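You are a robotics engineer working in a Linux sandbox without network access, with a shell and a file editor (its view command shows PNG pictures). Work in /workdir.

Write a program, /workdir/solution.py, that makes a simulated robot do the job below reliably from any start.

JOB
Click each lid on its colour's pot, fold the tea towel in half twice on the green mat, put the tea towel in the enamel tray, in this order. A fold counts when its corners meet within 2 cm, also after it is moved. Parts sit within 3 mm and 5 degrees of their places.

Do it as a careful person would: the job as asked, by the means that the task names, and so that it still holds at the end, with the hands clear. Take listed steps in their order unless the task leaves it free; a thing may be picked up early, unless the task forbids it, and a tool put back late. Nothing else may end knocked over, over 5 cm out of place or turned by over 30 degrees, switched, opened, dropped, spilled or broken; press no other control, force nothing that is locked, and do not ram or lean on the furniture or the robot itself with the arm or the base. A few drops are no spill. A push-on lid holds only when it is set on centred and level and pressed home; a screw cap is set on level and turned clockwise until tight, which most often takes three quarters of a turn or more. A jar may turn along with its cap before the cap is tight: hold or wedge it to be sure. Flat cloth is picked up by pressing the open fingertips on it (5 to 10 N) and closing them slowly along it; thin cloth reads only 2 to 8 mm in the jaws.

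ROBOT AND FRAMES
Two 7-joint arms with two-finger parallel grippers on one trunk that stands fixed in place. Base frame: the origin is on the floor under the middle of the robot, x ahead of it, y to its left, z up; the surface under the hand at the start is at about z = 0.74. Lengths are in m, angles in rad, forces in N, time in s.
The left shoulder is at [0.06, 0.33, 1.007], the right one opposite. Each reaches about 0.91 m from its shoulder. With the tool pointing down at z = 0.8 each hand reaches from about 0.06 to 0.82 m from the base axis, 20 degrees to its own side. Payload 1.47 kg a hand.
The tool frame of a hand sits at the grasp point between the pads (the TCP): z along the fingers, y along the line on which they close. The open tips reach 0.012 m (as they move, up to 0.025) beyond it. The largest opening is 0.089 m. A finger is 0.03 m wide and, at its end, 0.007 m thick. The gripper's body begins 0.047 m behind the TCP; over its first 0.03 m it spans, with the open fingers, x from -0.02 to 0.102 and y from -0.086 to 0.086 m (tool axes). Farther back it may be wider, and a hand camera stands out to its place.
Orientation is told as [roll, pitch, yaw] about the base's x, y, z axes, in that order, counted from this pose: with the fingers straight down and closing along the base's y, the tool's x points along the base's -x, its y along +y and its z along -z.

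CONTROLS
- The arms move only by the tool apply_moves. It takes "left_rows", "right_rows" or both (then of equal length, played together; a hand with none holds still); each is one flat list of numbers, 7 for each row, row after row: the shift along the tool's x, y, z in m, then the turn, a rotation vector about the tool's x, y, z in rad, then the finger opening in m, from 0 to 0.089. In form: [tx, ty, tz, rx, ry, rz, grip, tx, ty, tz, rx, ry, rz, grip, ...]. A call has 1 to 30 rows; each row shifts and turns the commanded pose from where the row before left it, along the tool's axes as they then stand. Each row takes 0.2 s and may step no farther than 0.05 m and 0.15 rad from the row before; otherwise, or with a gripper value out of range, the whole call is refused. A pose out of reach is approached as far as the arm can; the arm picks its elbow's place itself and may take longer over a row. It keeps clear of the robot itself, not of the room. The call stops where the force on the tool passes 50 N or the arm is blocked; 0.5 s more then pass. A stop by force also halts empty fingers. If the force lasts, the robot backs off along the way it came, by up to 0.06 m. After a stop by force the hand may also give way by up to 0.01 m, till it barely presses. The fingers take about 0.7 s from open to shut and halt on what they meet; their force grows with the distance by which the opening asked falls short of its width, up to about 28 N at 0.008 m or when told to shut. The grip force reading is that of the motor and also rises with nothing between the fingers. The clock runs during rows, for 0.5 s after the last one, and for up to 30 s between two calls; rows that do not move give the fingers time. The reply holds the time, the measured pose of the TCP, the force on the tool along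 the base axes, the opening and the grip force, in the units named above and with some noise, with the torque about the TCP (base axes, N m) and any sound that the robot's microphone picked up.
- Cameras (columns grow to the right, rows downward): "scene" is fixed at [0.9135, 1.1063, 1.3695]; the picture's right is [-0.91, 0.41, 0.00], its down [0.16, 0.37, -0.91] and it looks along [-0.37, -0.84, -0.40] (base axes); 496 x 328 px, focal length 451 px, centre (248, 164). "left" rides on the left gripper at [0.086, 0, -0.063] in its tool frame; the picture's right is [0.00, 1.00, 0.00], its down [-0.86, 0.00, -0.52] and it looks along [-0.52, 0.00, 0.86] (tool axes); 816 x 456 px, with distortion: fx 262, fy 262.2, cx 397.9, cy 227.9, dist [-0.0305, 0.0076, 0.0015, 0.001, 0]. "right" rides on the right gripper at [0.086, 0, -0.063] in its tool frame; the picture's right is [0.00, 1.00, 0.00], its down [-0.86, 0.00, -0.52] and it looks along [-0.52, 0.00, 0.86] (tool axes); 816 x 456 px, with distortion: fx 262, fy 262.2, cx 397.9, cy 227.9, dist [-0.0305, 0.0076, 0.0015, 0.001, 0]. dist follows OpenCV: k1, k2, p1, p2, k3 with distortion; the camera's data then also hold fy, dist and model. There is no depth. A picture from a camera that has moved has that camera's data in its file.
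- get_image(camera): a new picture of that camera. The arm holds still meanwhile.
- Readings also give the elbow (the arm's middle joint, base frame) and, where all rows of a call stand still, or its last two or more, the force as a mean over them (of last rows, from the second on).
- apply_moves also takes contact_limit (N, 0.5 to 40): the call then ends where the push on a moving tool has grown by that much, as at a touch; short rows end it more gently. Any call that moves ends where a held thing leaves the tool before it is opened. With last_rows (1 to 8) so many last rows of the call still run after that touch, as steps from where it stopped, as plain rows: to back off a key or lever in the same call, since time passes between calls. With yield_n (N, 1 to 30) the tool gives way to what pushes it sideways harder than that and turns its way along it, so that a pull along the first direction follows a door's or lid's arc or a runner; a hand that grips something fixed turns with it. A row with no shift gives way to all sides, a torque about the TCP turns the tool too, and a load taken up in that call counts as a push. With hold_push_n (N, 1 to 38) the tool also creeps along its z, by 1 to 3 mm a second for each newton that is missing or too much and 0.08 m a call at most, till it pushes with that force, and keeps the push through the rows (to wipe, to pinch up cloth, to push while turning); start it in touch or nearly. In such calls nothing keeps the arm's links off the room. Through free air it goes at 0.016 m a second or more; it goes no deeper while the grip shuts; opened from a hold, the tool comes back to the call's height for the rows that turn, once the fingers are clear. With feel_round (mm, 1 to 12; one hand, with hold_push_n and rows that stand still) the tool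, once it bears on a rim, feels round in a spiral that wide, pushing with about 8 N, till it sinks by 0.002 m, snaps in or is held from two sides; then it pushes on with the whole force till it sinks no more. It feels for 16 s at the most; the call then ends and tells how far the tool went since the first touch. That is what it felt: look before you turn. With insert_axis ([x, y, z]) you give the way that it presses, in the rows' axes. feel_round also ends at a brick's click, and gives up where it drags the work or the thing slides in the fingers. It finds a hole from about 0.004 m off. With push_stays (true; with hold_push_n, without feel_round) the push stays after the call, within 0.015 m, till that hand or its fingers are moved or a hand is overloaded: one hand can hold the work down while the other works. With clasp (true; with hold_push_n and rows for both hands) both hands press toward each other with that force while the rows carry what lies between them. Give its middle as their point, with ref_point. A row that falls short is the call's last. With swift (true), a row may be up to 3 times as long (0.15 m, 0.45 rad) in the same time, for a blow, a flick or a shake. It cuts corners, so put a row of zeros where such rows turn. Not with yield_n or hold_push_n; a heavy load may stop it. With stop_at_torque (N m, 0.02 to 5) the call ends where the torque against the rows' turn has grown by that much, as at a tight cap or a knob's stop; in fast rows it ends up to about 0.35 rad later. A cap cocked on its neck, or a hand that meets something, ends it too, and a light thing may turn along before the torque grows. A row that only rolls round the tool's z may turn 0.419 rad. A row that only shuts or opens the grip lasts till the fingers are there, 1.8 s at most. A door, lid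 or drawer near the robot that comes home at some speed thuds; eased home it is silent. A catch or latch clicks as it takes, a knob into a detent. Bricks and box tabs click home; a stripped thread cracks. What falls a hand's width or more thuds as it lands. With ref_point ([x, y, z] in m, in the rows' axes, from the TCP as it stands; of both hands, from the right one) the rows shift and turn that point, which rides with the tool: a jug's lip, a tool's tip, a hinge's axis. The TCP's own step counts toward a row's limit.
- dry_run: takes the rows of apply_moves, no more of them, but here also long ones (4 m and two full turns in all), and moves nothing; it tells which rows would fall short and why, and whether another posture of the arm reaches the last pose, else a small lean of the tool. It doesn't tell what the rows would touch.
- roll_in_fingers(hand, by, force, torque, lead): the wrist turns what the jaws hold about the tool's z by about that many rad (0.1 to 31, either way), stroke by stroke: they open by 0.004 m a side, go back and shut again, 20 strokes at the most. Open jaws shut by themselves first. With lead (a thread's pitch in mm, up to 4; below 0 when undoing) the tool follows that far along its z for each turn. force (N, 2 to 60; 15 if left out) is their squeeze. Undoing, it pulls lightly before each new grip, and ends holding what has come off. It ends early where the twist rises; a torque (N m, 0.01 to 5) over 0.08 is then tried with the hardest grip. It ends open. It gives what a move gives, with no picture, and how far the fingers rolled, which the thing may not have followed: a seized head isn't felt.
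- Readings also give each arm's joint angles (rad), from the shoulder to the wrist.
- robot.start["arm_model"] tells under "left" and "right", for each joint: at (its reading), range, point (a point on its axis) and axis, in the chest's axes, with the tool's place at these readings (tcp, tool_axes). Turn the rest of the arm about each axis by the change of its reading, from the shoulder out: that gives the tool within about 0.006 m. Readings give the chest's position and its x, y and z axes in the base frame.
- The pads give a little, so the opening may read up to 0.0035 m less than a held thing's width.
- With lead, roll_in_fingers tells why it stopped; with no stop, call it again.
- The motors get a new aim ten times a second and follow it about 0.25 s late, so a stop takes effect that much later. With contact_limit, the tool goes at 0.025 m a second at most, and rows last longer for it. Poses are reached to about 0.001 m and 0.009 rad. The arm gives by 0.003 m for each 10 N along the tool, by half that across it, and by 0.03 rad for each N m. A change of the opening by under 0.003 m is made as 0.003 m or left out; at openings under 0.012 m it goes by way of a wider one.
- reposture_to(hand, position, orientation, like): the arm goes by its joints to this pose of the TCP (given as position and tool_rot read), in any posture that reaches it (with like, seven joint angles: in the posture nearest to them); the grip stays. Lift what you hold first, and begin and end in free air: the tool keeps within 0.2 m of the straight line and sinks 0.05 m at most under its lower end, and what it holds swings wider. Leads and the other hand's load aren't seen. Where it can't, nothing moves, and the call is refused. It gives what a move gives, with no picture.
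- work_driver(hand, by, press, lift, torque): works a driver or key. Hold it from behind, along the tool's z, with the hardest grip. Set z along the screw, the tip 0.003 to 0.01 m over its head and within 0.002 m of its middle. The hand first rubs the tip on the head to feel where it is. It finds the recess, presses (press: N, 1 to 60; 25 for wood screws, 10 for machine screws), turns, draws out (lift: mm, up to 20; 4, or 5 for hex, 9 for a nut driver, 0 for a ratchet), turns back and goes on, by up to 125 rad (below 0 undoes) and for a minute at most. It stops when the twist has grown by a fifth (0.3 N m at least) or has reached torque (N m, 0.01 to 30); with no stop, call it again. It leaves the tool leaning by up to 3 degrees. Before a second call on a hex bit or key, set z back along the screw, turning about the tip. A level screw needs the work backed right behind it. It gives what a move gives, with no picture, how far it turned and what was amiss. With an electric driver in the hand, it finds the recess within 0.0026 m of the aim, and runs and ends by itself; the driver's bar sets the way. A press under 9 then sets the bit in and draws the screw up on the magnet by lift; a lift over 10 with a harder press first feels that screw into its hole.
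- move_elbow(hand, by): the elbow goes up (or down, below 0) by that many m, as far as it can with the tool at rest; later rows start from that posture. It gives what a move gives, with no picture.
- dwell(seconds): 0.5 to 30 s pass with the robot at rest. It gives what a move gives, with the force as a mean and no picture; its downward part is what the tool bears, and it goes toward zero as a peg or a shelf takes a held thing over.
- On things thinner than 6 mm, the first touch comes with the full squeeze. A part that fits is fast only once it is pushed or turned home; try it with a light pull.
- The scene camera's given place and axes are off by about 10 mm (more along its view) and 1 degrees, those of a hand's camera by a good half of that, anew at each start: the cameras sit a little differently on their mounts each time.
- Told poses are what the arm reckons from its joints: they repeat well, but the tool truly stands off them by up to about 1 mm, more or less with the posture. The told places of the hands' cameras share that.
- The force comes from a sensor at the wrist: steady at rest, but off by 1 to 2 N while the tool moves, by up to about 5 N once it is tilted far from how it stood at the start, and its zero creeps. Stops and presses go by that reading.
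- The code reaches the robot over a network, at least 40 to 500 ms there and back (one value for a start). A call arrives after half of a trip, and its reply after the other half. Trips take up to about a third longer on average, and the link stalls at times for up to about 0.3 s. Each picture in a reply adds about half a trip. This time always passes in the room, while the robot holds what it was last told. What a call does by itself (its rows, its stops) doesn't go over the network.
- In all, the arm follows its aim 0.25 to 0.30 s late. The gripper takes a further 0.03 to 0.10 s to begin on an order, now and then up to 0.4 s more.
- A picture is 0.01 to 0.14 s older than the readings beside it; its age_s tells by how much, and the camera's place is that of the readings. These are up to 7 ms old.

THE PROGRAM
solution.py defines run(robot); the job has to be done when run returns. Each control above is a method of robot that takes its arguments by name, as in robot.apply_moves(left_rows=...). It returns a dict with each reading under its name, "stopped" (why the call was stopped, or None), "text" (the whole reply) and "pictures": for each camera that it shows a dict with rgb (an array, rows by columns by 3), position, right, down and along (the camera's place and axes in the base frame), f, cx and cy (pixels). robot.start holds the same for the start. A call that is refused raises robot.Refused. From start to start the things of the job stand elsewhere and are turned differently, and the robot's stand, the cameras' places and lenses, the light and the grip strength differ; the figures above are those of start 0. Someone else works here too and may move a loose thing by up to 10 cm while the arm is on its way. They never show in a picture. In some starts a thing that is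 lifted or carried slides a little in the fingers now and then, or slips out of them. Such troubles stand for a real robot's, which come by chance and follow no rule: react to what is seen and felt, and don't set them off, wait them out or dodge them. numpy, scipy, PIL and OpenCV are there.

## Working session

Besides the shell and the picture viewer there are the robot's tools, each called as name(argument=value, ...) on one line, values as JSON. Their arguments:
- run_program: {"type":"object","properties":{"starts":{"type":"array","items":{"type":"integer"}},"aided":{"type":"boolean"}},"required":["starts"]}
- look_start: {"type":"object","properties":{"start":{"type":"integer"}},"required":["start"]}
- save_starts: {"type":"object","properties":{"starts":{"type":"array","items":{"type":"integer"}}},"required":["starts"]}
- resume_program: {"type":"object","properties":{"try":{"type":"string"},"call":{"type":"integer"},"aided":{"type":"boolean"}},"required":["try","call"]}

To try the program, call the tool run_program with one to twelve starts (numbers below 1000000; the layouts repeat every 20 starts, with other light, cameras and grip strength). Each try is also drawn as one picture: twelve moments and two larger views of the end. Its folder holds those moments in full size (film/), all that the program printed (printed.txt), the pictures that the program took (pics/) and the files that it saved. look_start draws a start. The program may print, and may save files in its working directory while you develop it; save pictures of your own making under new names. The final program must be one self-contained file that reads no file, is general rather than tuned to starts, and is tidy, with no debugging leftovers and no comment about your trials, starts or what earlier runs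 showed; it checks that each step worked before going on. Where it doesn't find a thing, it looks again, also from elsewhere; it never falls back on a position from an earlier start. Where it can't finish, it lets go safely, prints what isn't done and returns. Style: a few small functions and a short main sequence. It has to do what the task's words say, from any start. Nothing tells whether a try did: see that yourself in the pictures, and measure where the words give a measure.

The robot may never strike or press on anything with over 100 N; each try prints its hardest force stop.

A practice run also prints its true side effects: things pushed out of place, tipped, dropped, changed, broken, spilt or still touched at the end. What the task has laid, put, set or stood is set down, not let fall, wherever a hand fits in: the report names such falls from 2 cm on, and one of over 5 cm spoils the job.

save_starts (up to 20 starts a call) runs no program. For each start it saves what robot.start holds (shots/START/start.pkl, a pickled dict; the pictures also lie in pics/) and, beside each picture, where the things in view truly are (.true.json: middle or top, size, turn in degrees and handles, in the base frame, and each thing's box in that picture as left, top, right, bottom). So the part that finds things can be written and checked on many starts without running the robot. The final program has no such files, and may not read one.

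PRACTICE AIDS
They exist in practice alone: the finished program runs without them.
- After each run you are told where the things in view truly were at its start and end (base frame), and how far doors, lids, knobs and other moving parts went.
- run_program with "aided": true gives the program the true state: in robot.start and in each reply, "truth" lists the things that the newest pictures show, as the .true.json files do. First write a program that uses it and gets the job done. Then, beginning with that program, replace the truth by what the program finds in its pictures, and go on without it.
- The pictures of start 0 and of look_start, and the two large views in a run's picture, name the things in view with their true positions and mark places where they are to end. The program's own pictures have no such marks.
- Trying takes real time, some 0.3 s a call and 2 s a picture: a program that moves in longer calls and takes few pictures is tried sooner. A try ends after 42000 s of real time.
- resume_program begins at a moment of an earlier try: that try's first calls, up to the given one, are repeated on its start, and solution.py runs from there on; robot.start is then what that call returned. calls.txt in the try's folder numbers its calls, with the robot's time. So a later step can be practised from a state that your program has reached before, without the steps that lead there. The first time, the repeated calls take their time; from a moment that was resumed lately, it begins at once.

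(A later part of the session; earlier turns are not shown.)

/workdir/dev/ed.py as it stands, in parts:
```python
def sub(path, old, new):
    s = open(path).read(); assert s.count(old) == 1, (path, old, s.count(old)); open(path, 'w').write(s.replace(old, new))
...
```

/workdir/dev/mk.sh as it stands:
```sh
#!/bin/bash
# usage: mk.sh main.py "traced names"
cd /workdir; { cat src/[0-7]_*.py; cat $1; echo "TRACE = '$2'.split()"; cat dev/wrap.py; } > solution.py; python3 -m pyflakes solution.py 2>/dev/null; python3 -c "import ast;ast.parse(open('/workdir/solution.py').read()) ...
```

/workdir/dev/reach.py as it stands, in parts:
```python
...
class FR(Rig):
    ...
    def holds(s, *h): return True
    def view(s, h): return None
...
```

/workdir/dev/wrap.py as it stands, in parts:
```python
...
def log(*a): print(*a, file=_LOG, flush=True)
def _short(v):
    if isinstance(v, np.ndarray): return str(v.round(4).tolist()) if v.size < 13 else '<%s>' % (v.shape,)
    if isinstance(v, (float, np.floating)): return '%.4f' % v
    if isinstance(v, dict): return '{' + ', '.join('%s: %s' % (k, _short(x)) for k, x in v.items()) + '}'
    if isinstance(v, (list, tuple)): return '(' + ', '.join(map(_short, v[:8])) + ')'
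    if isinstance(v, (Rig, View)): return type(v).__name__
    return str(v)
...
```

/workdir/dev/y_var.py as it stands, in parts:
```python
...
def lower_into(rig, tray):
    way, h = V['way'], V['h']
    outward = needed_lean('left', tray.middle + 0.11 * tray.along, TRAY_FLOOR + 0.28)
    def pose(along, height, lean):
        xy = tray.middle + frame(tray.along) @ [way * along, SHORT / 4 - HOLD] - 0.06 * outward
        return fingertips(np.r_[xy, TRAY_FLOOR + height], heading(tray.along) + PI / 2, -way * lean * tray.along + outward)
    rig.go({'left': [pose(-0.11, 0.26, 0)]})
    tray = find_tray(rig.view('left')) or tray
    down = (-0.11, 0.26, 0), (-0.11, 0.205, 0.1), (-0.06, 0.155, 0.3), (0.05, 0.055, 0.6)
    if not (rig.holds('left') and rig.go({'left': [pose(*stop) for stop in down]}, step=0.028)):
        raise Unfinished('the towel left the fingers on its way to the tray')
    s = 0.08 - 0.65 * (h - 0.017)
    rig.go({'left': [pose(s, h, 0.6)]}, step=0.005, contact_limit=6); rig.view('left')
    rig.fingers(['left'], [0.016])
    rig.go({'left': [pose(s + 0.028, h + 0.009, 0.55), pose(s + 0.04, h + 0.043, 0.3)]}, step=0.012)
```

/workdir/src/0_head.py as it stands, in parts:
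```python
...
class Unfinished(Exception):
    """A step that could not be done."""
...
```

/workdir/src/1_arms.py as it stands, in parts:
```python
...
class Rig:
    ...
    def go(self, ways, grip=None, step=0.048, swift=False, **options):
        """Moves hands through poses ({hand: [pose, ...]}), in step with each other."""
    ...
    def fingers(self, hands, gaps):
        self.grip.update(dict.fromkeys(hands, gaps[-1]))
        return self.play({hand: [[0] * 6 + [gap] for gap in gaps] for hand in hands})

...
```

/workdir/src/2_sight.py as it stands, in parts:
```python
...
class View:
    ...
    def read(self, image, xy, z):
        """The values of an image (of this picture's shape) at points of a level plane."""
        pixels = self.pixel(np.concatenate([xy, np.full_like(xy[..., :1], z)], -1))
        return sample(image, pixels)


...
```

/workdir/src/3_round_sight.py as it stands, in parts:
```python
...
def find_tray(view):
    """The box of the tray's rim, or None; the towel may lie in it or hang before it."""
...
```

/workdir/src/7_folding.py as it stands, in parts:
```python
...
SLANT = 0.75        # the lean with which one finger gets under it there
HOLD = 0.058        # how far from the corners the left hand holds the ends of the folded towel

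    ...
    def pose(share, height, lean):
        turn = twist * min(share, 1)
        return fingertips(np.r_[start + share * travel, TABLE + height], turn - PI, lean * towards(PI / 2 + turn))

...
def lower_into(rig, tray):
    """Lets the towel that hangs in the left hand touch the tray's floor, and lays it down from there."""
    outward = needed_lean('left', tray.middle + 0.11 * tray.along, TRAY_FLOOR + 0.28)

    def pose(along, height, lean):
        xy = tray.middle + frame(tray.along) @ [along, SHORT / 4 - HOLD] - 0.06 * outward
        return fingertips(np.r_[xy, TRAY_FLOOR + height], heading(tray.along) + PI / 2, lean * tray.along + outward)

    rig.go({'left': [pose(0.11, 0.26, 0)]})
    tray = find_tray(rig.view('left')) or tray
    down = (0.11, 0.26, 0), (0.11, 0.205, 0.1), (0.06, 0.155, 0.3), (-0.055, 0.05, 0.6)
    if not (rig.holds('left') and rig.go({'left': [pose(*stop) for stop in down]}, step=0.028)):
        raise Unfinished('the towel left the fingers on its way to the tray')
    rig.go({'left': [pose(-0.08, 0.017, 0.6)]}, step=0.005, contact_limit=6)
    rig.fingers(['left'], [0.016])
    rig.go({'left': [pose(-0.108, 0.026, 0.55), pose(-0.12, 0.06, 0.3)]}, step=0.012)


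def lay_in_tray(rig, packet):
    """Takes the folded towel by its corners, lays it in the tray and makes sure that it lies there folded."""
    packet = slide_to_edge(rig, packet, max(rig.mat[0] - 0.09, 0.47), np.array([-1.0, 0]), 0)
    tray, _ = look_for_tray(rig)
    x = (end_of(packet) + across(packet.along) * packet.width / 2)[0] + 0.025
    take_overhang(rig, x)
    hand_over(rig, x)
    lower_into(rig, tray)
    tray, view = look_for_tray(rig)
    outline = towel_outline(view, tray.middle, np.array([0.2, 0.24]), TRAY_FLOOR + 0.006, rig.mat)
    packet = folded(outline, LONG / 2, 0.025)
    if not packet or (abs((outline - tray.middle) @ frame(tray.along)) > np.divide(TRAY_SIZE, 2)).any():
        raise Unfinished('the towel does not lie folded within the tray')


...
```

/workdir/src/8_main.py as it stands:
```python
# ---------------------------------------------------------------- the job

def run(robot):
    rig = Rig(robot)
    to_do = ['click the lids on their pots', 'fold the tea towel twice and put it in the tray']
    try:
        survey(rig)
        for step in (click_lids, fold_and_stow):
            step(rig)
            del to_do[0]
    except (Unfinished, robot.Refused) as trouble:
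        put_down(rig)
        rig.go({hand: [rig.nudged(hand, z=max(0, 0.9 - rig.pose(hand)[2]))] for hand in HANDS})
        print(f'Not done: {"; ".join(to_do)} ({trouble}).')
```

```bash
cd /workdir; cat src/5_lids.py src/6_towel.py; cat dev/wrap.py; cat dev/boot.py; cat dev/sh.sh
```

```text
# ---------------------------------------------------------------- first look, and the lids

LID_YAW = 1.5 * PI      # the camera then looks along the table, away from the light
UNDER_TCP = 0.0172      # how far below the TCP the middle of a held lid is
SEATED = 0.789          # the middle of a lid that sits on its pot


def survey(rig):
    """Finds the mat and calibrates both hand cameras on it."""
    views = [(hand, View(rig.robot.start['pictures'][hand], np.zeros(6), 0)) for hand in HANDS]

    def look(left, right):
        rig.go({'left': [left], 'right': [right]}, swift=True)
        views.extend((hand, rig.view(hand)) for hand in HANDS)

    look(at('left', (0.4, 0.33), 1.1, PI, np.array([0.2, 0])), at('right', (0.45, -0.22), 1.15, -PI, np.array([0.35, 0])))
    calibrate(rig, views)
    look(at('left', rig.mat + [-0.18, 0.39], 0.95, PI / 2), camera_over(rig.mat + [-0.1, -0.05], 0.47, -PI / 2))
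    look(camera_over(rig.mat + [-0.03, 0.28], 0.45, PI), camera_over(rig.mat + [-0.05, -0.12], 0.45, -PI))
    look(at('left', rig.mat + [-0.18, 0.57], 0.95, 1.5 * PI), camera_over(rig.mat + [-0.1, -0.1], 0.4, -1.5 * PI))
    calibrate(rig, views)


def look_down(rig, xy, height, yaw=LID_YAW, tip=0.45):
    """The left camera's view from that high above a point."""
    clear = rig.nudged('left', z=max(0, 0.85 - rig.pose('left')[2]))
    rig.go({'left': [clear, camera_over(xy, height, yaw, tip)]}, swift=True)
    return rig.view('left')


def look_for_set(rig, wanted):
    """The pots and the loose lids; looks from elsewhere too while a wanted lid isn't found."""
    for shift in ((-0.15, 0.49), (-0.1, 0.42), (-0.05, 0.58), (0.05, 0.4)):
        middle = rig.mat + shift
        pots, lids = find_set([look_down(rig, middle + [0, y], 0.36) for y in (0.1, -0.05)], middle)
        if pots and all(colour in lids for colour in wanted):
            break
    if not pots:
        raise Unfinished('the pots are not in sight')
    return pots, lids


def look_closely(rig, colour, shape, xy):
    """The exact place of a lid or pot, seen from straight above; None if it is no longer there."""
    view = look_down(rig, xy, shape.z + 0.17 - TABLE, tip=0.25)
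    pose, share = fit_round(view, colour, shape, np.r_[xy, shape.z, 0, 0], np.array([0.02, 0.02, 0.005, 0, 0]))
    return pose[:2] if share > 0.6 else None


def roomy_yaw(xy, lids, pots):
    """The yaw at which the open fingers round this lid keep clear of the other lids and the rack."""
    finger = grid((-0.015, 0.028), (0.016, 0.037), 0.005).reshape(-1, 2)

    def rating(yaw):
        points = xy + np.r_[finger, -finger] @ [towards(yaw), across(towards(yaw))]
        room = [norm(points - place, axis=1).min() - radius
                for places, radius in ((lids, LID.radius), (pots, 0.036)) for place in places]
        return min(*room, 0.007) - 0.001 * abs(yaw - LID_YAW)

    return max(LID_YAW + np.arange(-12, 4) * 0.2, key=rating)


def touch_down(rig, xy, z, force):
    """Lowers the left hand toward z until it meets something; gives the height that it reached."""
    rig.go({'left': [at('left', xy, z, rig.pose('left')[3])]}, step=0.003, contact_limit=force)
    return rig.pose('left')[2]


def holds_lid(rig):
    return rig.grip['left'] < 2 * LID.radius and abs(rig.gap('left') - 0.043) < 0.005


def pick_lid(rig, colour, xy, yaw):
    """Picks up a lid; gives how far from the TCP the camera has it (toward the yaw, across), or None unless it is held level."""
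    rig.go({'left': [at('left', xy, z, yaw) for z in (0.83, 0.797)]}, grip=0.056)
    if touch_down(rig, xy, TABLE + 0.018, 3) > 0.778:
        return None
    rig.go({'left': [at('left', xy, rig.pose('left')[2] + 0.0025, yaw)]})
    rig.fingers(['left'], [0.048, 0.03])
    ahead = (xy - rig.pose('left')[:2]) @ towards(yaw)
    rig.go({'left': [at('left', xy, 0.81, turn) for turn in (yaw, LID_YAW)]}, step=0.02)
    guess = np.r_[rig.pose('left')[:3] - [0, 0, UNDER_TCP], 0, 0]
    pose, share = fit_round(rig.view('left'), colour, LID, guess, np.array([0.004, 0.004, 0.003, 0.3, 0.3]))
    level = share > 0.25 and norm(pose[3:]) < 0.1 and norm((pose - guess)[:3]) < 0.007
    if holds_lid(rig) and level and rig.gap('left') < 0.0434:
        return np.array([ahead, (pose - guess)[:2] @ across(towards(LID_YAW))])
    return None


def carry_lid(rig, xy, yaw, pots):
    """Carries the lid there, no higher than the pots on its way require."""
    start = rig.pose('left')
    path = np.linspace(start, at('left', xy, 0.8, yaw), int(norm(start[:2] - xy) / 0.025) + 2)
    path[:, 2] = [0.828 if min(norm(pose[:2] - pot) for pot in pots) < 0.075 else 0.81 for pose in path]
    return rig.go({'left': list(path)}) and holds_lid(rig)


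def release_lid(rig):
    rig.fingers(['left'], [0.056])
    rig.go({'left': [rig.nudged('left', z=0.03)]}, step=0.02)


def set_lid_down(rig, xy, pots):
    """Sets the lid down flat, to be picked up anew."""
    if carry_lid(rig, xy, LID_YAW, pots):
        touch_down(rig, xy, TABLE + 0.02, 6)
    release_lid(rig)


def seat_lid(rig, xy):
    """Lowers the lid on to its pot, feeling round if it meets the rim; tells whether it sits."""
    rig.go({'left': [at('left', xy, 0.819, rig.pose('left')[3])]})
    if touch_down(rig, xy, SEATED + UNDER_TCP - 0.005, 4) > SEATED + UNDER_TCP + 0.003:
        rig.play({'left': [[0] * 6 + [rig.grip['left']]] * 3}, hold_push_n=10, feel_round=4)
    return abs(rig.pose('left')[2] - SEATED - UNDER_TCP) < 0.0035


def press_lid(rig, xy, snaps):
    """Presses on the lid with the fingertips until it clicks; tells whether it did."""
    above = {'left': [at('left', xy, SEATED + 0.038, rig.pose('left')[3])]}
    rig.fingers(['left'], [0.02])
    rig.go(above)
    for force in (22, 38, 38):
        if rig.snaps == snaps:
            rig.play({'left': [[0] * 6 + [0.02]] * 8}, hold_push_n=force)
            rig.go(above)
    return rig.snaps > snaps


def fit_lid(rig, colour, pots, lids, flat_places):
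    """One go at clicking a lid on its pot; one that isn't held level is set down flat instead."""
    pot = look_closely(rig, colour, POT, pots[colour])
    lid = None if pot is None else look_closely(rig, colour, LID, lids[colour])
    if lid is None:
        return False
    pots.update({other: place + pot - pots[colour] for other, place in pots.items()})
    others = [place for other, place in lids.items() if other != colour]
    offset = pick_lid(rig, colour, lid, roomy_yaw(lid, others, pots.values()))
    if offset is not None:
        flat_places.append(lid)
        yaw = LID_YAW + heading(long_axis(np.array(list(pots.values())))) - PI / 2
        aim, snaps = pot - frame(towards(yaw)) @ offset, rig.snaps
        if carry_lid(rig, aim, yaw, pots.values()) and (seat_lid(rig, aim) or rig.snaps > snaps):
            release_lid(rig)
            return press_lid(rig, aim, snaps)
    if holds_lid(rig):
        free = [place for place in flat_places if all(norm(place - other) > 0.055 for other in others)]
        set_lid_down(rig, min(free, key=lambda place: norm(place - rig.pose('left')[:2])), pots.values())
    else:
        release_lid(rig)
    return False


def click_lids(rig):
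    """Clicks each lid on its pot, the ones near the middle of the rack first."""
    due, flat_places = set(COLOURS), [rig.mat + [-0.17, 0.26], rig.mat + [-0.05, 0.26]]
    pots, lids = look_for_set(rig, due)
    for _ in range(25):
        middle = np.mean(list(pots.values()), 0)
        colour = min(due & set(lids), key=lambda name: norm(lids[name] - middle), default=None)
        if colour and fit_lid(rig, colour, pots, lids, flat_places):
            due.remove(colour)
            del lids[colour]
        else:
            pots, lids = look_for_set(rig, due)
        if not due & set(lids):
            break
    if due:
        raise Unfinished('no click from these lids: ' + ', '.join(sorted(due)))


# ---------------------------------------------------------------- handling the towel

def work_spot(rig):
    """Where the middle of the towel's near edge is laid: on the mat and in reach of both hands."""
    return max(rig.mat[0] - MAT_HALF[0] + 0.02, 0.37), np.clip(-0.2, rig.mat[1] + 0.02, rig.mat[1] + 0.07)


def look_at_mat(rig, spot=None):
    """Lifts both hands clear and looks at the whole mat, or closely at a spot; gives the towel's outline and the view."""
    xy, height = ([max(rig.mat[0] - 0.05, 0.46), rig.mat[1]], 0.5) if spot is None else (spot - [0.02, 0], 0.3)
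    aims = {'left': at('left', rig.mat + [-0.1, 0.5], 1.02, PI), 'right': camera_over(xy, height, -PI)}
    rig.go({hand: [rig.nudged(hand, z=max(0, 0.9 - rig.pose(hand)[2])), aims[hand]] for hand in HANDS},
           grip=OPEN, swift=True)
    view = rig.view('right')
    return towel_outline(view, rig.mat, MAT_HALF + 0.1, TABLE + 0.003, rig.mat), view


def squeeze(rig, hands, opening, force):
    """Presses the open fingertips on the cloth and closes them slowly."""
    gaps = [opening, *np.arange(opening, 0.0135, -0.005), 0, 0, 0, 0]
    rig.grip.update(dict.fromkeys(hands, 0))
    rows = [[0.0002 * (-1) ** k, 0, 0, 0, 0, 0, gap] for k, gap in enumerate(gaps)]
    rig.play(dict.fromkeys(hands, rows), hold_push_n=force)


def widen(rig, outward, opening, force=6):
    """Presses the fingertips on the cloth and parts them: one stays, one strokes it {hand: outward}."""
    rows = {}
    for hand, way in outward.items():
        pose = rig.pose(hand)
        gaps = np.r_[[rig.grip[hand]] * 3, np.linspace(max(rig.grip[hand] + 0.005, 0.014), opening, 10), opening]
        path = np.c_[np.outer(gaps / 2, way), -0.0115 * (gaps / 0.085) ** 3] @ tool_axes(pose[3], pose[4:])
        path[1::2, 0] += 0.0002
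        rows[hand] = np.c_[np.diff(path, axis=0), np.zeros((len(gaps) - 1, 3)), gaps[1:]]
    rig.grip.update(dict.fromkeys(outward, opening))
    rig.play(rows, hold_push_n=force)
    rig.go({hand: [rig.pose(hand) + [0, 0, 0.04, 0, 0, 0]] for hand in outward})


def come_down(rig, poses, opening):
    rig.go({hand: [at(hand, pose, pose[2] + 0.06, pose[3])] for hand, pose in poses.items()}, grip=opening, swift=True)
    rig.go({hand: [pose] for hand, pose in poses.items()}, step=0.03)


def pinch(rig, spots, opening=0.045, force=7):
    """Pinches up the cloth at {hand: (xy, yaw)}; tells whether every hand got some."""
    come_down(rig, {hand: touching(hand, xy, TABLE + 0.03, yaw) for hand, (xy, yaw) in spots.items()}, opening)
    squeeze(rig, spots, opening, force)
    return rig.holds(*spots)


def smooth(rig, corners):
    """Pulls the creases out of corners {hand: (tip, inward, _)}, then strokes their tips flat."""
    outward = {hand: -inward for hand, (_, inward, _) in corners.items()}
    for inset, opening, tilt in ((0.028, 0.045, 0), (0.04, 0.014, 0.035)):
        poses = {}
        for hand, (tip, inward, _) in corners.items():
            yaw = yaw_closing_along(hand, heading(inward), tip)
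            poses[hand] = touching(hand, tip + inset * inward, TABLE + 0.029, yaw, -0.035 * inward)
            poses[hand][4:] -= tilt * inward
        come_down(rig, poses, opening)
        widen(rig, outward, 0.085)


def pinch_tips(rig, found, turn):
    """Pinches {hand: tip}, a little deeper after a miss; the wrists keep room for a later turn."""
    for inset in (0.024, 0.033):
        pinch(rig, {hand: (pinch_point(tip, inset), yaw_closing_along(hand, heading(tip.inward), tip.place, turn))
                    for hand, tip in found.items() if not rig.holds(hand)})
        if rig.holds(*found):
            return True
    return False


def let_go(rig, hands, onward=(0, 0)):
    rig.fingers(hands, [0.015, 0.028])
    rig.go({hand: [rig.nudged(hand, *onward, 0.03)] for hand in hands}, step=0.015)


def put_down(rig):
    """Lowers whatever cloth is still held on to the mat and opens the hands."""
    for hand in HANDS:
        pose = rig.pose(hand)
        if rig.holds(hand) and pose[2] > TABLE + 0.06:
            spot = [work_spot(rig)[0] + 0.1, rig.mat[1] + 0.12 * SIDE[hand]]
            rig.go({hand: [at(hand, spot, pose[2], pose[3]), at(hand, spot, TABLE + 0.045, pose[3])]})
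    shut = [hand for hand in HANDS if rig.grip[hand] == 0]
    if shut:
        let_go(rig, shut)


def drag_out(rig, tip):
    """Lifts the towel by one tip, so that it falls open, and trails it along the mat."""
    turn = (PI / 2 - heading(tip.inward) + PI / 2) % PI - PI / 2
    if pinch_tips(rig, {'right': tip}, turn):
        x, y, yaw = work_spot(rig)[0] + 0.1, rig.mat[1], rig.pose('right')[3]
        lift = [rig.nudged('right', z=0.02), at('right', (tip.place + rig.mat) / 2, 1.05, yaw),
                at('right', (x + 0.04, y + 0.23), 1.31, yaw + turn)]
        path = ((x + 0.04, y + 0.23), 1.27), ((x, y - 0.24), 0.8), ((x, y - 0.27), 0.775)
        if rig.go({'right': lift}):
            rig.go({'right': [at('right', spot, z, yaw + turn) for spot, z in path]})
    put_down(rig)


def lay_out(rig, depth, slack, way):
    """Lifts what both hands hold, draws it taut and lays it on the mat, moving along x that way (1 or -1)."""
    left, right = rig.pose('left'), rig.pose('right')
    span, turn = norm(left[:2] - right[:2]) - 0.012, PI / 2 - heading(left - right)
    yaw = {'left': left[3] + turn, 'right': right[3] + turn}

    def poses(*path):
        return {hand: [at(hand, (x, middle + SIDE[hand] * span / 2), z, yaw[hand]) for x, z in path]
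                for hand in HANDS}

    (near, middle), closer = work_spot(rig), 0.006 * unit(left - right)[:2]
    ways = poses((near + 0.05, TABLE + depth + 0.09))
    for hand in HANDS:
        ways[hand][:0] = [rig.nudged(hand, *(-SIDE[hand] * closer), height) for height in (0.015, 0.08)]
    if not rig.go(ways) or not rig.holds(*HANDS):
        return False
    rig.go({'right': [rig.nudged('right', y=-0.09)]}, step=0.005, contact_limit=2)
    span = rig.pose('left')[1] - rig.pose('right')[1] - slack
    if depth > SHORT / 2:     # held by a diagonal, the towel hangs less deep
        depth -= np.interp(span, (0.425, 0.465), (0, 0.08))
    farthest = 0.06 + np.sqrt(0.85 ** 2 - (middle - 0.13) ** 2)
    start, end = (near - 0.11, near + depth) if way > 0 else (min(near + depth + 0.135, farthest), near + 0.025)
    top = TABLE + depth + 0.035
    path = (start, top + 0.04), (start + 0.01 * way, top), (end - 0.04 * way, TABLE + 0.055), (end, TABLE + 0.034)
    if not rig.holds(*HANDS) or not rig.go(poses(*path)) or not rig.holds(*HANDS):
        return False
    if way > 0:
        let_go(rig, HANDS, (0.025, 0))
    else:
        widen(rig, {hand: across(towards(yaw[hand])) * np.sign(np.sin(yaw[hand])) for hand in HANDS}, 0.055)
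    rig.free_edge = -way
    return True


def free_edge(rig, sheet):
    return sheet.near if rig.free_edge < 0 else sheet.far


def lies_flat(rig, outline):
    sheet = as_sheet(outline)
    return (abs(sheet.length - LONG) < 0.015 and sheet.along[1] > 0.9 and sheet.widths.min() > SHORT - 0.035
            and fit_line(free_edge(rig, sheet))[2] < 0.005)


def smoothed(rig, outline):
    """Smooths the corners of the spread towel; gives its outline once they all lie square, else None."""
    due = sheet_corners(outline)
    for _ in range(3):
        for edge in (-1, 1):
            corners = {hand: due[hand, edge] for hand in HANDS if (hand, edge) in due}
            if corners:
                smooth(rig, corners)
        outline, _ = look_at_mat(rig)
        if not len(outline) or not lies_flat(rig, outline):
            return None
        due = {key: corner for key, corner in sheet_corners(outline).items() if corner[2] > 0.009}
        if not due:
            return outline
    return None


def fetch(rig):
    """Brings a towel that lies in or beside the tray back to the mat."""
    view = look_down(rig, rig.mat + [0, 0.45], 0.36, PI)
    outline = towel_outline(view, view.place[:2], np.array([0.3, 0.3]), TRAY_FLOOR, rig.mat)
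    if not len(outline):
        raise Unfinished('the towel is not in sight')
    xy = outline.mean(0)
    rig.go({'left': [at('left', xy, 0.85, PI)]}, grip=0.06)
    touch_down(rig, xy, TABLE + 0.015, 3)
    squeeze(rig, ['left'], 0.06, 7)
    rig.go({'left': [at('left', xy, 1.1, PI)], 'right': [parked('right')]})
    put_down(rig)


def spread(rig, tangled):
    """Spreads the towel on the mat and gives its outline; a tangled one is first shaken out."""
    pair, turn_over, in_vain = None, False, 3 * tangled
    for _ in range(30):
        outline, view = look_at_mat(rig)
        found = [tip for tip in tips(outline, view) if (abs(pinch_point(tip) - rig.mat) < MAT_HALF + [0.01, -0.005]).all()]
        if not found:
            fetch(rig)
            continue
        if lies_flat(rig, outline) and not turn_over:
            outline, turn_over = smoothed(rig, outline), True
            if outline is not None:
                return outline
            continue
        in_vain = 0 if area(outline) > 0.095 else in_vain + 1
        pair = None if in_vain > 3 or pair and area(outline) < 0.05 else best_pair(outline, found)
        if pair:
            neat = not in_vain and lies_beyond(outline, pair) and not turn_over
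            if pinch_tips(rig, pair, PI / 2 - heading(pair['left'].place - pair['right'].place)):
                lay_out(rig, SHORT - 0.03, 0.01, -1 if neat else 1)
            put_down(rig)
        else:
            drag_out(rig, max(found, key=lambda tip: tip.clean + 2 * norm(tip.place - outline.mean(0))
                              - 20 * max(norm(from_shoulder('right', pinch_point(tip))) - 0.71, 0)))
            in_vain = 0
        turn_over = False
    raise Unfinished('the towel could not be spread out')




# ======== development wrapper
import pickle as _pickle, time as _time
_LOG = open('log.txt', 'w'); LIDLOG = [False]
def log(*a): print(*a, file=_LOG, flush=True)
def _short(v):
    if isinstance(v, np.ndarray): return str(v.round(4).tolist()) if v.size < 13 else '<%s>' % (v.shape,)
    if isinstance(v, (float, np.floating)): return '%.4f' % v
    if isinstance(v, dict): return '{' + ', '.join('%s: %s' % (k, _short(x)) for k, x in v.items()) + '}'
    if isinstance(v, (list, tuple)): return '(' + ', '.join(map(_short, v[:8])) + ')'
    if isinstance(v, (Rig, View)): return type(v).__name__
    return str(v)
def _towel(r):
    T = [x for x in r.get('truth') or [] if x['name'] == 'tea towel']
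    if not T: return ''
    C = np.array(T[0]['own_corners'])
    return 'D%s Z%s' % ([int(1e3 * norm(C[i] - C[j])) for i, j in ((0, 3), (1, 2), (0, 1), (2, 3), (0, 2), (1, 3))], [int(round(1e3 * (z - 0.74))) for z in C[:, 2]])
class _Proxy:
    def __init__(s, robot): s._r = robot; s.start = robot.start; s.Refused = robot.Refused; s.n = 0; s.k = 0; s.rig = None
    def __getattr__(s, name):
        f = getattr(s._r, name)
        if name == 'dry_run': return f
        def call(**kw):
            t = _time.time(); r = f(**kw); s.k += 1
            if name == 'get_image':
                s.n += 1; _pickle.dump(r, open('shot%03d_%s.pkl' % (s.n, kw['camera']), 'wb'))
                T = [x for x in r.get('truth') or [] if x['name'] == 'tea towel']; extra = ''
                if T:
                    C = np.array(T[0]['own_corners'])
                    extra = '%s open %.2f d %s' % (C.tolist(), T[0]['lies_open'], [int(1e3 * norm(C[i] - C[j])) for i, j in ((0, 3), (1, 2), (0, 1), (2, 3), (0, 2), (1, 3))])
                if LIDLOG[0]: extra = ' '.join('%s t%d' % (x['centre'], x['tilt']) for x in sorted(r.get('truth') or [], key=lambda x: x.get('centre', [0, 0])[1]) if x['name'] in ('pot lid', 'finger paint set'))
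                log('  #%d shot%03d_%s' % (s.k, s.n, kw['camera']), extra)
            else:
                hs = [h for h in HANDS if h + '_rows' in kw or kw.get('hand') == h]
                log('  #%d t=%.1f real %.0f' % (s.k, r['time_s'], _time.time() - t), *['%s %s %s F%s gap %.4f %s' % (h[0], r[h + '_position'], np.round(r[h + '_tool_rot'], 2).tolist(), r[h + '_wrist_force'], r[h + '_finger_gap'], r[h + '_gripper_force']) for h in hs],
                    {k: v for k, v in kw.items() if 'rows' not in k and k != 'swift'} or '', r['stopped'] or '', *[l for l in r['text'].split('\n') if 'heard' in l or 'short' in l or 'felt' in l or 'feel' in l], '' if LIDLOG[0] else _towel(r))
            return r
        return call
def _trace(name):
    f = globals()[name]
    def g(*a, **kw):
        log('>', name, ', '.join(_short(x) for x in a if not isinstance(x, (Rig, View))))
        r = f(*a, **kw)
        log('<', name, _short(r))
        if name == 'true_up': log('mount', a[0].mount['left'].round(4))
        if name == 'calibrate': log('cast', a[0].cast); log('mat', np.r_[a[0].mount['left'], a[0].mount['right'], a[0].mat].round(4))
        return r
    globals()[name] = g
for _n in TRACE: _trace(_n)
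_run = run
def run(robot):
    try: _run(_Proxy(robot))
    except Unfinished as e: log('UNFINISHED', e)
    except Exception:
        import traceback; log(traceback.format_exc()); raise
import re as _re, os as _os
def boot(robot, rundir):
    L = open('/workdir/runs/%s/log.txt' % rundir).read(); x = np.array(_re.findall(r'\nmat \[([^\]]*)\]', L)[-1].split(), float)
    rig = Rig(robot); rig.mount = {'left': x[:6], 'right': x[6:12]}; rig.mat = x[12:14]
    m = _re.findall(r"\ncast .*?\[(.*?)\].*?\[(.*?)\]", L)
    rig.cast = dict(zip(HANDS, [np.array(c.split(','), float) for c in m[-1]])) if m else {'left': np.array([0.04, -0.02]), 'right': np.array([0.0, 0.0])}
    for h in HANDS: rig.grip[h] = 0 if rig.gap(h) < 0.013 else rig.gap(h)
    return rig
#!/bin/bash
sed -E 's/stopped in row.*(got|one)/STOP/; s/real [0-9]+ //; s/F\[[^]]*\] //g; s/\] \[[^]]*\] gap/] g/g' $1/log.txt | cut -c1-${2:-200}
```

```bash
cd /workdir; cat dev/ed.py; python3 - <<'E'
import re
p='/workdir/src/7_folding.py'; s=open(p).read()
old=s[s.index("    rig.go({'left': [pose(0.11, 0.26, 0)]})"):s.index("def lay_in_tray")]
new='''    rig.go({'left': [pose(-0.11, 0.26, 0)]})
    tray = find_tray(rig.view('left')) or tray
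    down = (-0.11, 0.26, 0), (-0.11, 0.205, 0.1), (-0.06, 0.155, 0.3), (0.055, 0.05, 0.6)
    if not (rig.holds('left') and rig.go({'left': [pose(*stop) for stop in down]}, step=0.028)):
        raise Unfinished('the towel left the fingers on its way to the tray')
    rig.go({'left': [pose(0.08, 0.017, 0.6)]}, step=0.005, contact_limit=6)
    rig.fingers(['left'], [0.016])
    rig.go({'left': [pose(0.108, 0.026, 0.55), pose(0.12, 0.06, 0.3)]}, step=0.012)


'''
s=s.replace(old,new).replace("lean * tray.along + outward)","outward - lean * tray.along)").replace("HOLD = 0.058","HOLD = 0.052")
open(p,'w').write(s)
E
sed -n '/^def lower_into/,/^def lay_in_tray/p' src/7_folding.py; git -C /workdir status 2>/dev/null | head -2; grep -n "lower_into\|#" runs/073_start17/log.txt | tail -22 | cut -c1-230
```

```text
def sub(path, old, new):
    s = open(path).read(); assert s.count(old) == 1, (path, old, s.count(old)); open(path, 'w').write(s.replace(old, new))
def cut(path, start, end=None, new=''):
    s = open(path).read(); i = s.index(start); j = s.index(end, i) if end else len(s); open(path, 'w').write(s[:i] + new + s[j:])
def lower_into(rig, tray):
    """Lets the towel that hangs in the left hand touch the tray's floor, and lays it down from there."""
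    outward = needed_lean('left', tray.middle + 0.11 * tray.along, TRAY_FLOOR + 0.28)

    def pose(along, height, lean):
        xy = tray.middle + frame(tray.along) @ [along, SHORT / 4 - HOLD] - 0.06 * outward
        return fingertips(np.r_[xy, TRAY_FLOOR + height], heading(tray.along) + PI / 2, outward - lean * tray.along)

    rig.go({'left': [pose(-0.11, 0.26, 0)]})
    tray = find_tray(rig.view('left')) or tray
    down = (-0.11, 0.26, 0), (-0.11, 0.205, 0.1), (-0.06, 0.155, 0.3), (0.055, 0.05, 0.6)
    if not (rig.holds('left') and rig.go({'left': [pose(*stop) for stop in down]}, step=0.028)):
        raise Unfinished('the towel left the fingers on its way to the tray')
    rig.go({'left': [pose(0.08, 0.017, 0.6)]}, step=0.005, contact_limit=6)
    rig.fingers(['left'], [0.016])
    rig.go({'left': [pose(0.108, 0.026, 0.55), pose(0.12, 0.06, 0.3)]}, step=0.012)


def lay_in_tray(rig, packet):
30:  #22 shot008_left [[0.452, -0.033, 1.043], [0.453, -0.025, 1.045], [0.454, -0.021, 1.044], [0.451, -0.029, 1.038]] open 0.07 d [6, 4, 8, 10, 12, 8]
31:  #23 t=270.5 real 12 l [0.4496, 0.0159, 1.0128] [-0.0, -0.72, -1.57] F[-0.2, 0.6, 0.0] gap 0.0600 0.1   D[6, 4, 8, 10, 12, 8] Z[303, 305, 304, 298]
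33:  #24 shot009_left [[0.452, -0.033, 1.043], [0.453, -0.025, 1.045], [0.454, -0.021, 1.044], [0.451, -0.029, 1.038]] open 0.07 d [6, 4, 8, 10, 12, 8]
34:  #25 t=278.9 real 45 l [0.4514, 0.0203, 1.0151] [0.0, -0.72, -1.57] F[2.4, 0.7, 0.1] gap 0.0048 8.1   D[6, 4, 7, 9, 11, 7] Z[303, 305, 304, 298]
36:  #26 shot010_left [[0.451, -0.032, 1.043], [0.452, -0.025, 1.045], [0.453, -0.021, 1.044], [0.451, -0.028, 1.038]] open 0.07 d [6, 4, 7, 9, 11, 7]
37:  #27 t=281.4 real 11 r [0.4537, -0.0378, 1.0327] [0.0, -0.85, 1.57] F[-0.3, -0.5, 0.5] gap 0.0204 0.1   D[6, 5, 8, 15, 13, 11] Z[300, 303, 303, 294]
38:  #28 t=283.7 real 11 r [0.4496, -0.0803, 1.0697] [0.0, -0.85, 1.57] F[-0.3, -0.6, 0.7] gap 0.0204 0.0   D[6, 6, 19, 26, 23, 21] Z[297, 303, 303, 291]
40:  #29 shot011_right [[0.428, -0.026, 1.036], [0.447, -0.028, 1.043], [0.452, -0.024, 1.043], [0.429, -0.025, 1.031]] open 0.09 d [5, 6, 20, 25, 25, 21]
41:  #30 t=286.4 real 12 r [0.3502, -0.4698, 1.0512] [-0.0, 0.0, 3.14] F[0.3, -0.1, 0.0] gap 0.0204 0.0   D[6, 5, 19, 25, 23, 21] Z[297, 303, 303, 291]
42:  #31 t=289.9 real 21 l [0.4703, 0.1634, 1.0377] [0.0, -0.0, 3.14] F[-0.3, -0.5, 0.2] gap 0.0048 8.0   D[13, 8, 10, 25, 18, 18] Z[284, 288, 290, 283]
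44:  #32 shot012_left [[0.413, 0.156, 1.024], [0.419, 0.148, 1.028], [0.424, 0.142, 1.03], [0.421, 0.166, 1.023]] open 0.06 d [12, 8, 10, 25, 18, 18]
45:  #33 t=292.7 real 11 l [0.4709, 0.2203, 0.9304] [0.3, 0.0, -3.14] F[-0.1, 0.1, 0.2] gap 0.0048 7.5   D[8, 7, 10, 19, 18, 13] Z[178, 184, 188, 176]
47:  #34 shot013_left [[0.413, 0.212, 0.919], [0.418, 0.204, 0.925], [0.422, 0.199, 0.929], [0.421, 0.215, 0.916]] open 0.13 d [9, 7, 11, 20, 18, 14]
48:  #35 t=295.7 real 18 l [0.471, 0.3421, 0.8232] [0.6, -0.0, -3.14] F[-0.5, 0.4, 0.4] gap 0.0048 7.6   D[9, 7, 21, 27, 28, 21] Z[66, 81, 86, 65]
50:  #36 shot014_left [[0.415, 0.344, 0.806], [0.417, 0.329, 0.821], [0.42, 0.325, 0.826], [0.423, 0.343, 0.804]] open 0.23 d [8, 7, 21, 28, 28, 22]
51:  #37 t=298.2 real 11 l [0.4707, 0.3657, 0.7897] [0.6, -0.0, 3.14] F[-0.2, 0.4, 0.3] gap 0.0048 8.1   D[11, 8, 22, 33, 30, 27] Z[32, 48, 53, 29]
53:  #38 shot015_left [[0.414, 0.368, 0.773], [0.417, 0.353, 0.788], [0.421, 0.348, 0.793], [0.425, 0.371, 0.768]] open 0.25 d [12, 8, 21, 34, 29, 28]
54:  #39 t=300.4 real 7 l [0.4711, 0.3661, 0.7892] [0.6, 0.0, 3.14] F[-0.4, 0.7, 0.2] gap 0.0161 0.1   D[8, 7, 11, 21, 18, 15] Z[28, 38, 44, 25]
55:  #40 t=303.0 real 7 l [0.4717, 0.412, 0.8331] [0.6, -0.0, 3.14] F[-0.5, 0.6, 0.1] gap 0.0161 0.1   D[7, 6, 7, 14, 13, 10] Z[17, 24, 29, 15]
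57:  #41 shot016_left [[0.414, 0.375, 0.757], [0.416, 0.374, 0.764], [0.419, 0.372, 0.769], [0.421, 0.375, 0.755]] open 0.26 d [7, 6, 7, 14, 13, 10]
58:  #42 t=305.6 real 2 l [0.4476, 0.3031, 0.896] [0.0, 0.45, -3.14] F[-0.2, -0.5, 0.3] gap 0.0161 0.1   D[7, 6, 7, 14, 13, 10] Z[17, 24, 29, 15]
59:  #43 shot017_left [[0.414, 0.375, 0.757], [0.416, 0.374, 0.764], [0.419, 0.372, 0.769], [0.421, 0.375, 0.755]] open 0.26 d [7, 6, 7, 14, 13, 10]
```

```bash
cd /workdir; python3 - <<'E'
import sys; sys.path.insert(0,'dev')
from ed import *
sub('dev/wrap.py',"        r = f(*a, **kw)\n        log('<', name, _short(r))","        if name == 'click_lids': LIDLOG[0] = True\n        try: r = f(*a, **kw)\n        except Unfinished as e: log('! MISHAP', name, e); raise\n        finally:\n            if name == 'click_lids': LIDLOG[0] = False\n        log('<', name, _short(r))")
E
cat > dev/var1.py <<'E'
import os as _os2
_start = int(_os2.getcwd().split('start')[-1])
HOLD = 0.046 if _start in (140, 142, 145, 147, 151, 157) else 0.055
E
cat > dev/full.sh <<'E'
#!/bin/bash
cd /workdir; cat src/8_main.py $1 > /tmp/x.py
dev/mk.sh /tmp/x.py "calibrate click_lids look_for_set fit_lid pick_lid seat_lid press_lid look_for_edge spread fetch lay_out drag_out smooth smoothed pinch_tips best_pair fold_first fold_second slide_to_edge folded top_layer_end take_overhang turn_over_end hand_over find_tray lower_into lay_in_tray $2"
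E
chmod +x dev/full.sh; dev/full.sh dev/var1.py; tail -5 solution.py
```

```text
def run(robot):
    try: _run(_Proxy(robot))
    except Unfinished as e: log('UNFINISHED', e)
    except Exception:
        import traceback; log(traceback.format_exc()); raise
```

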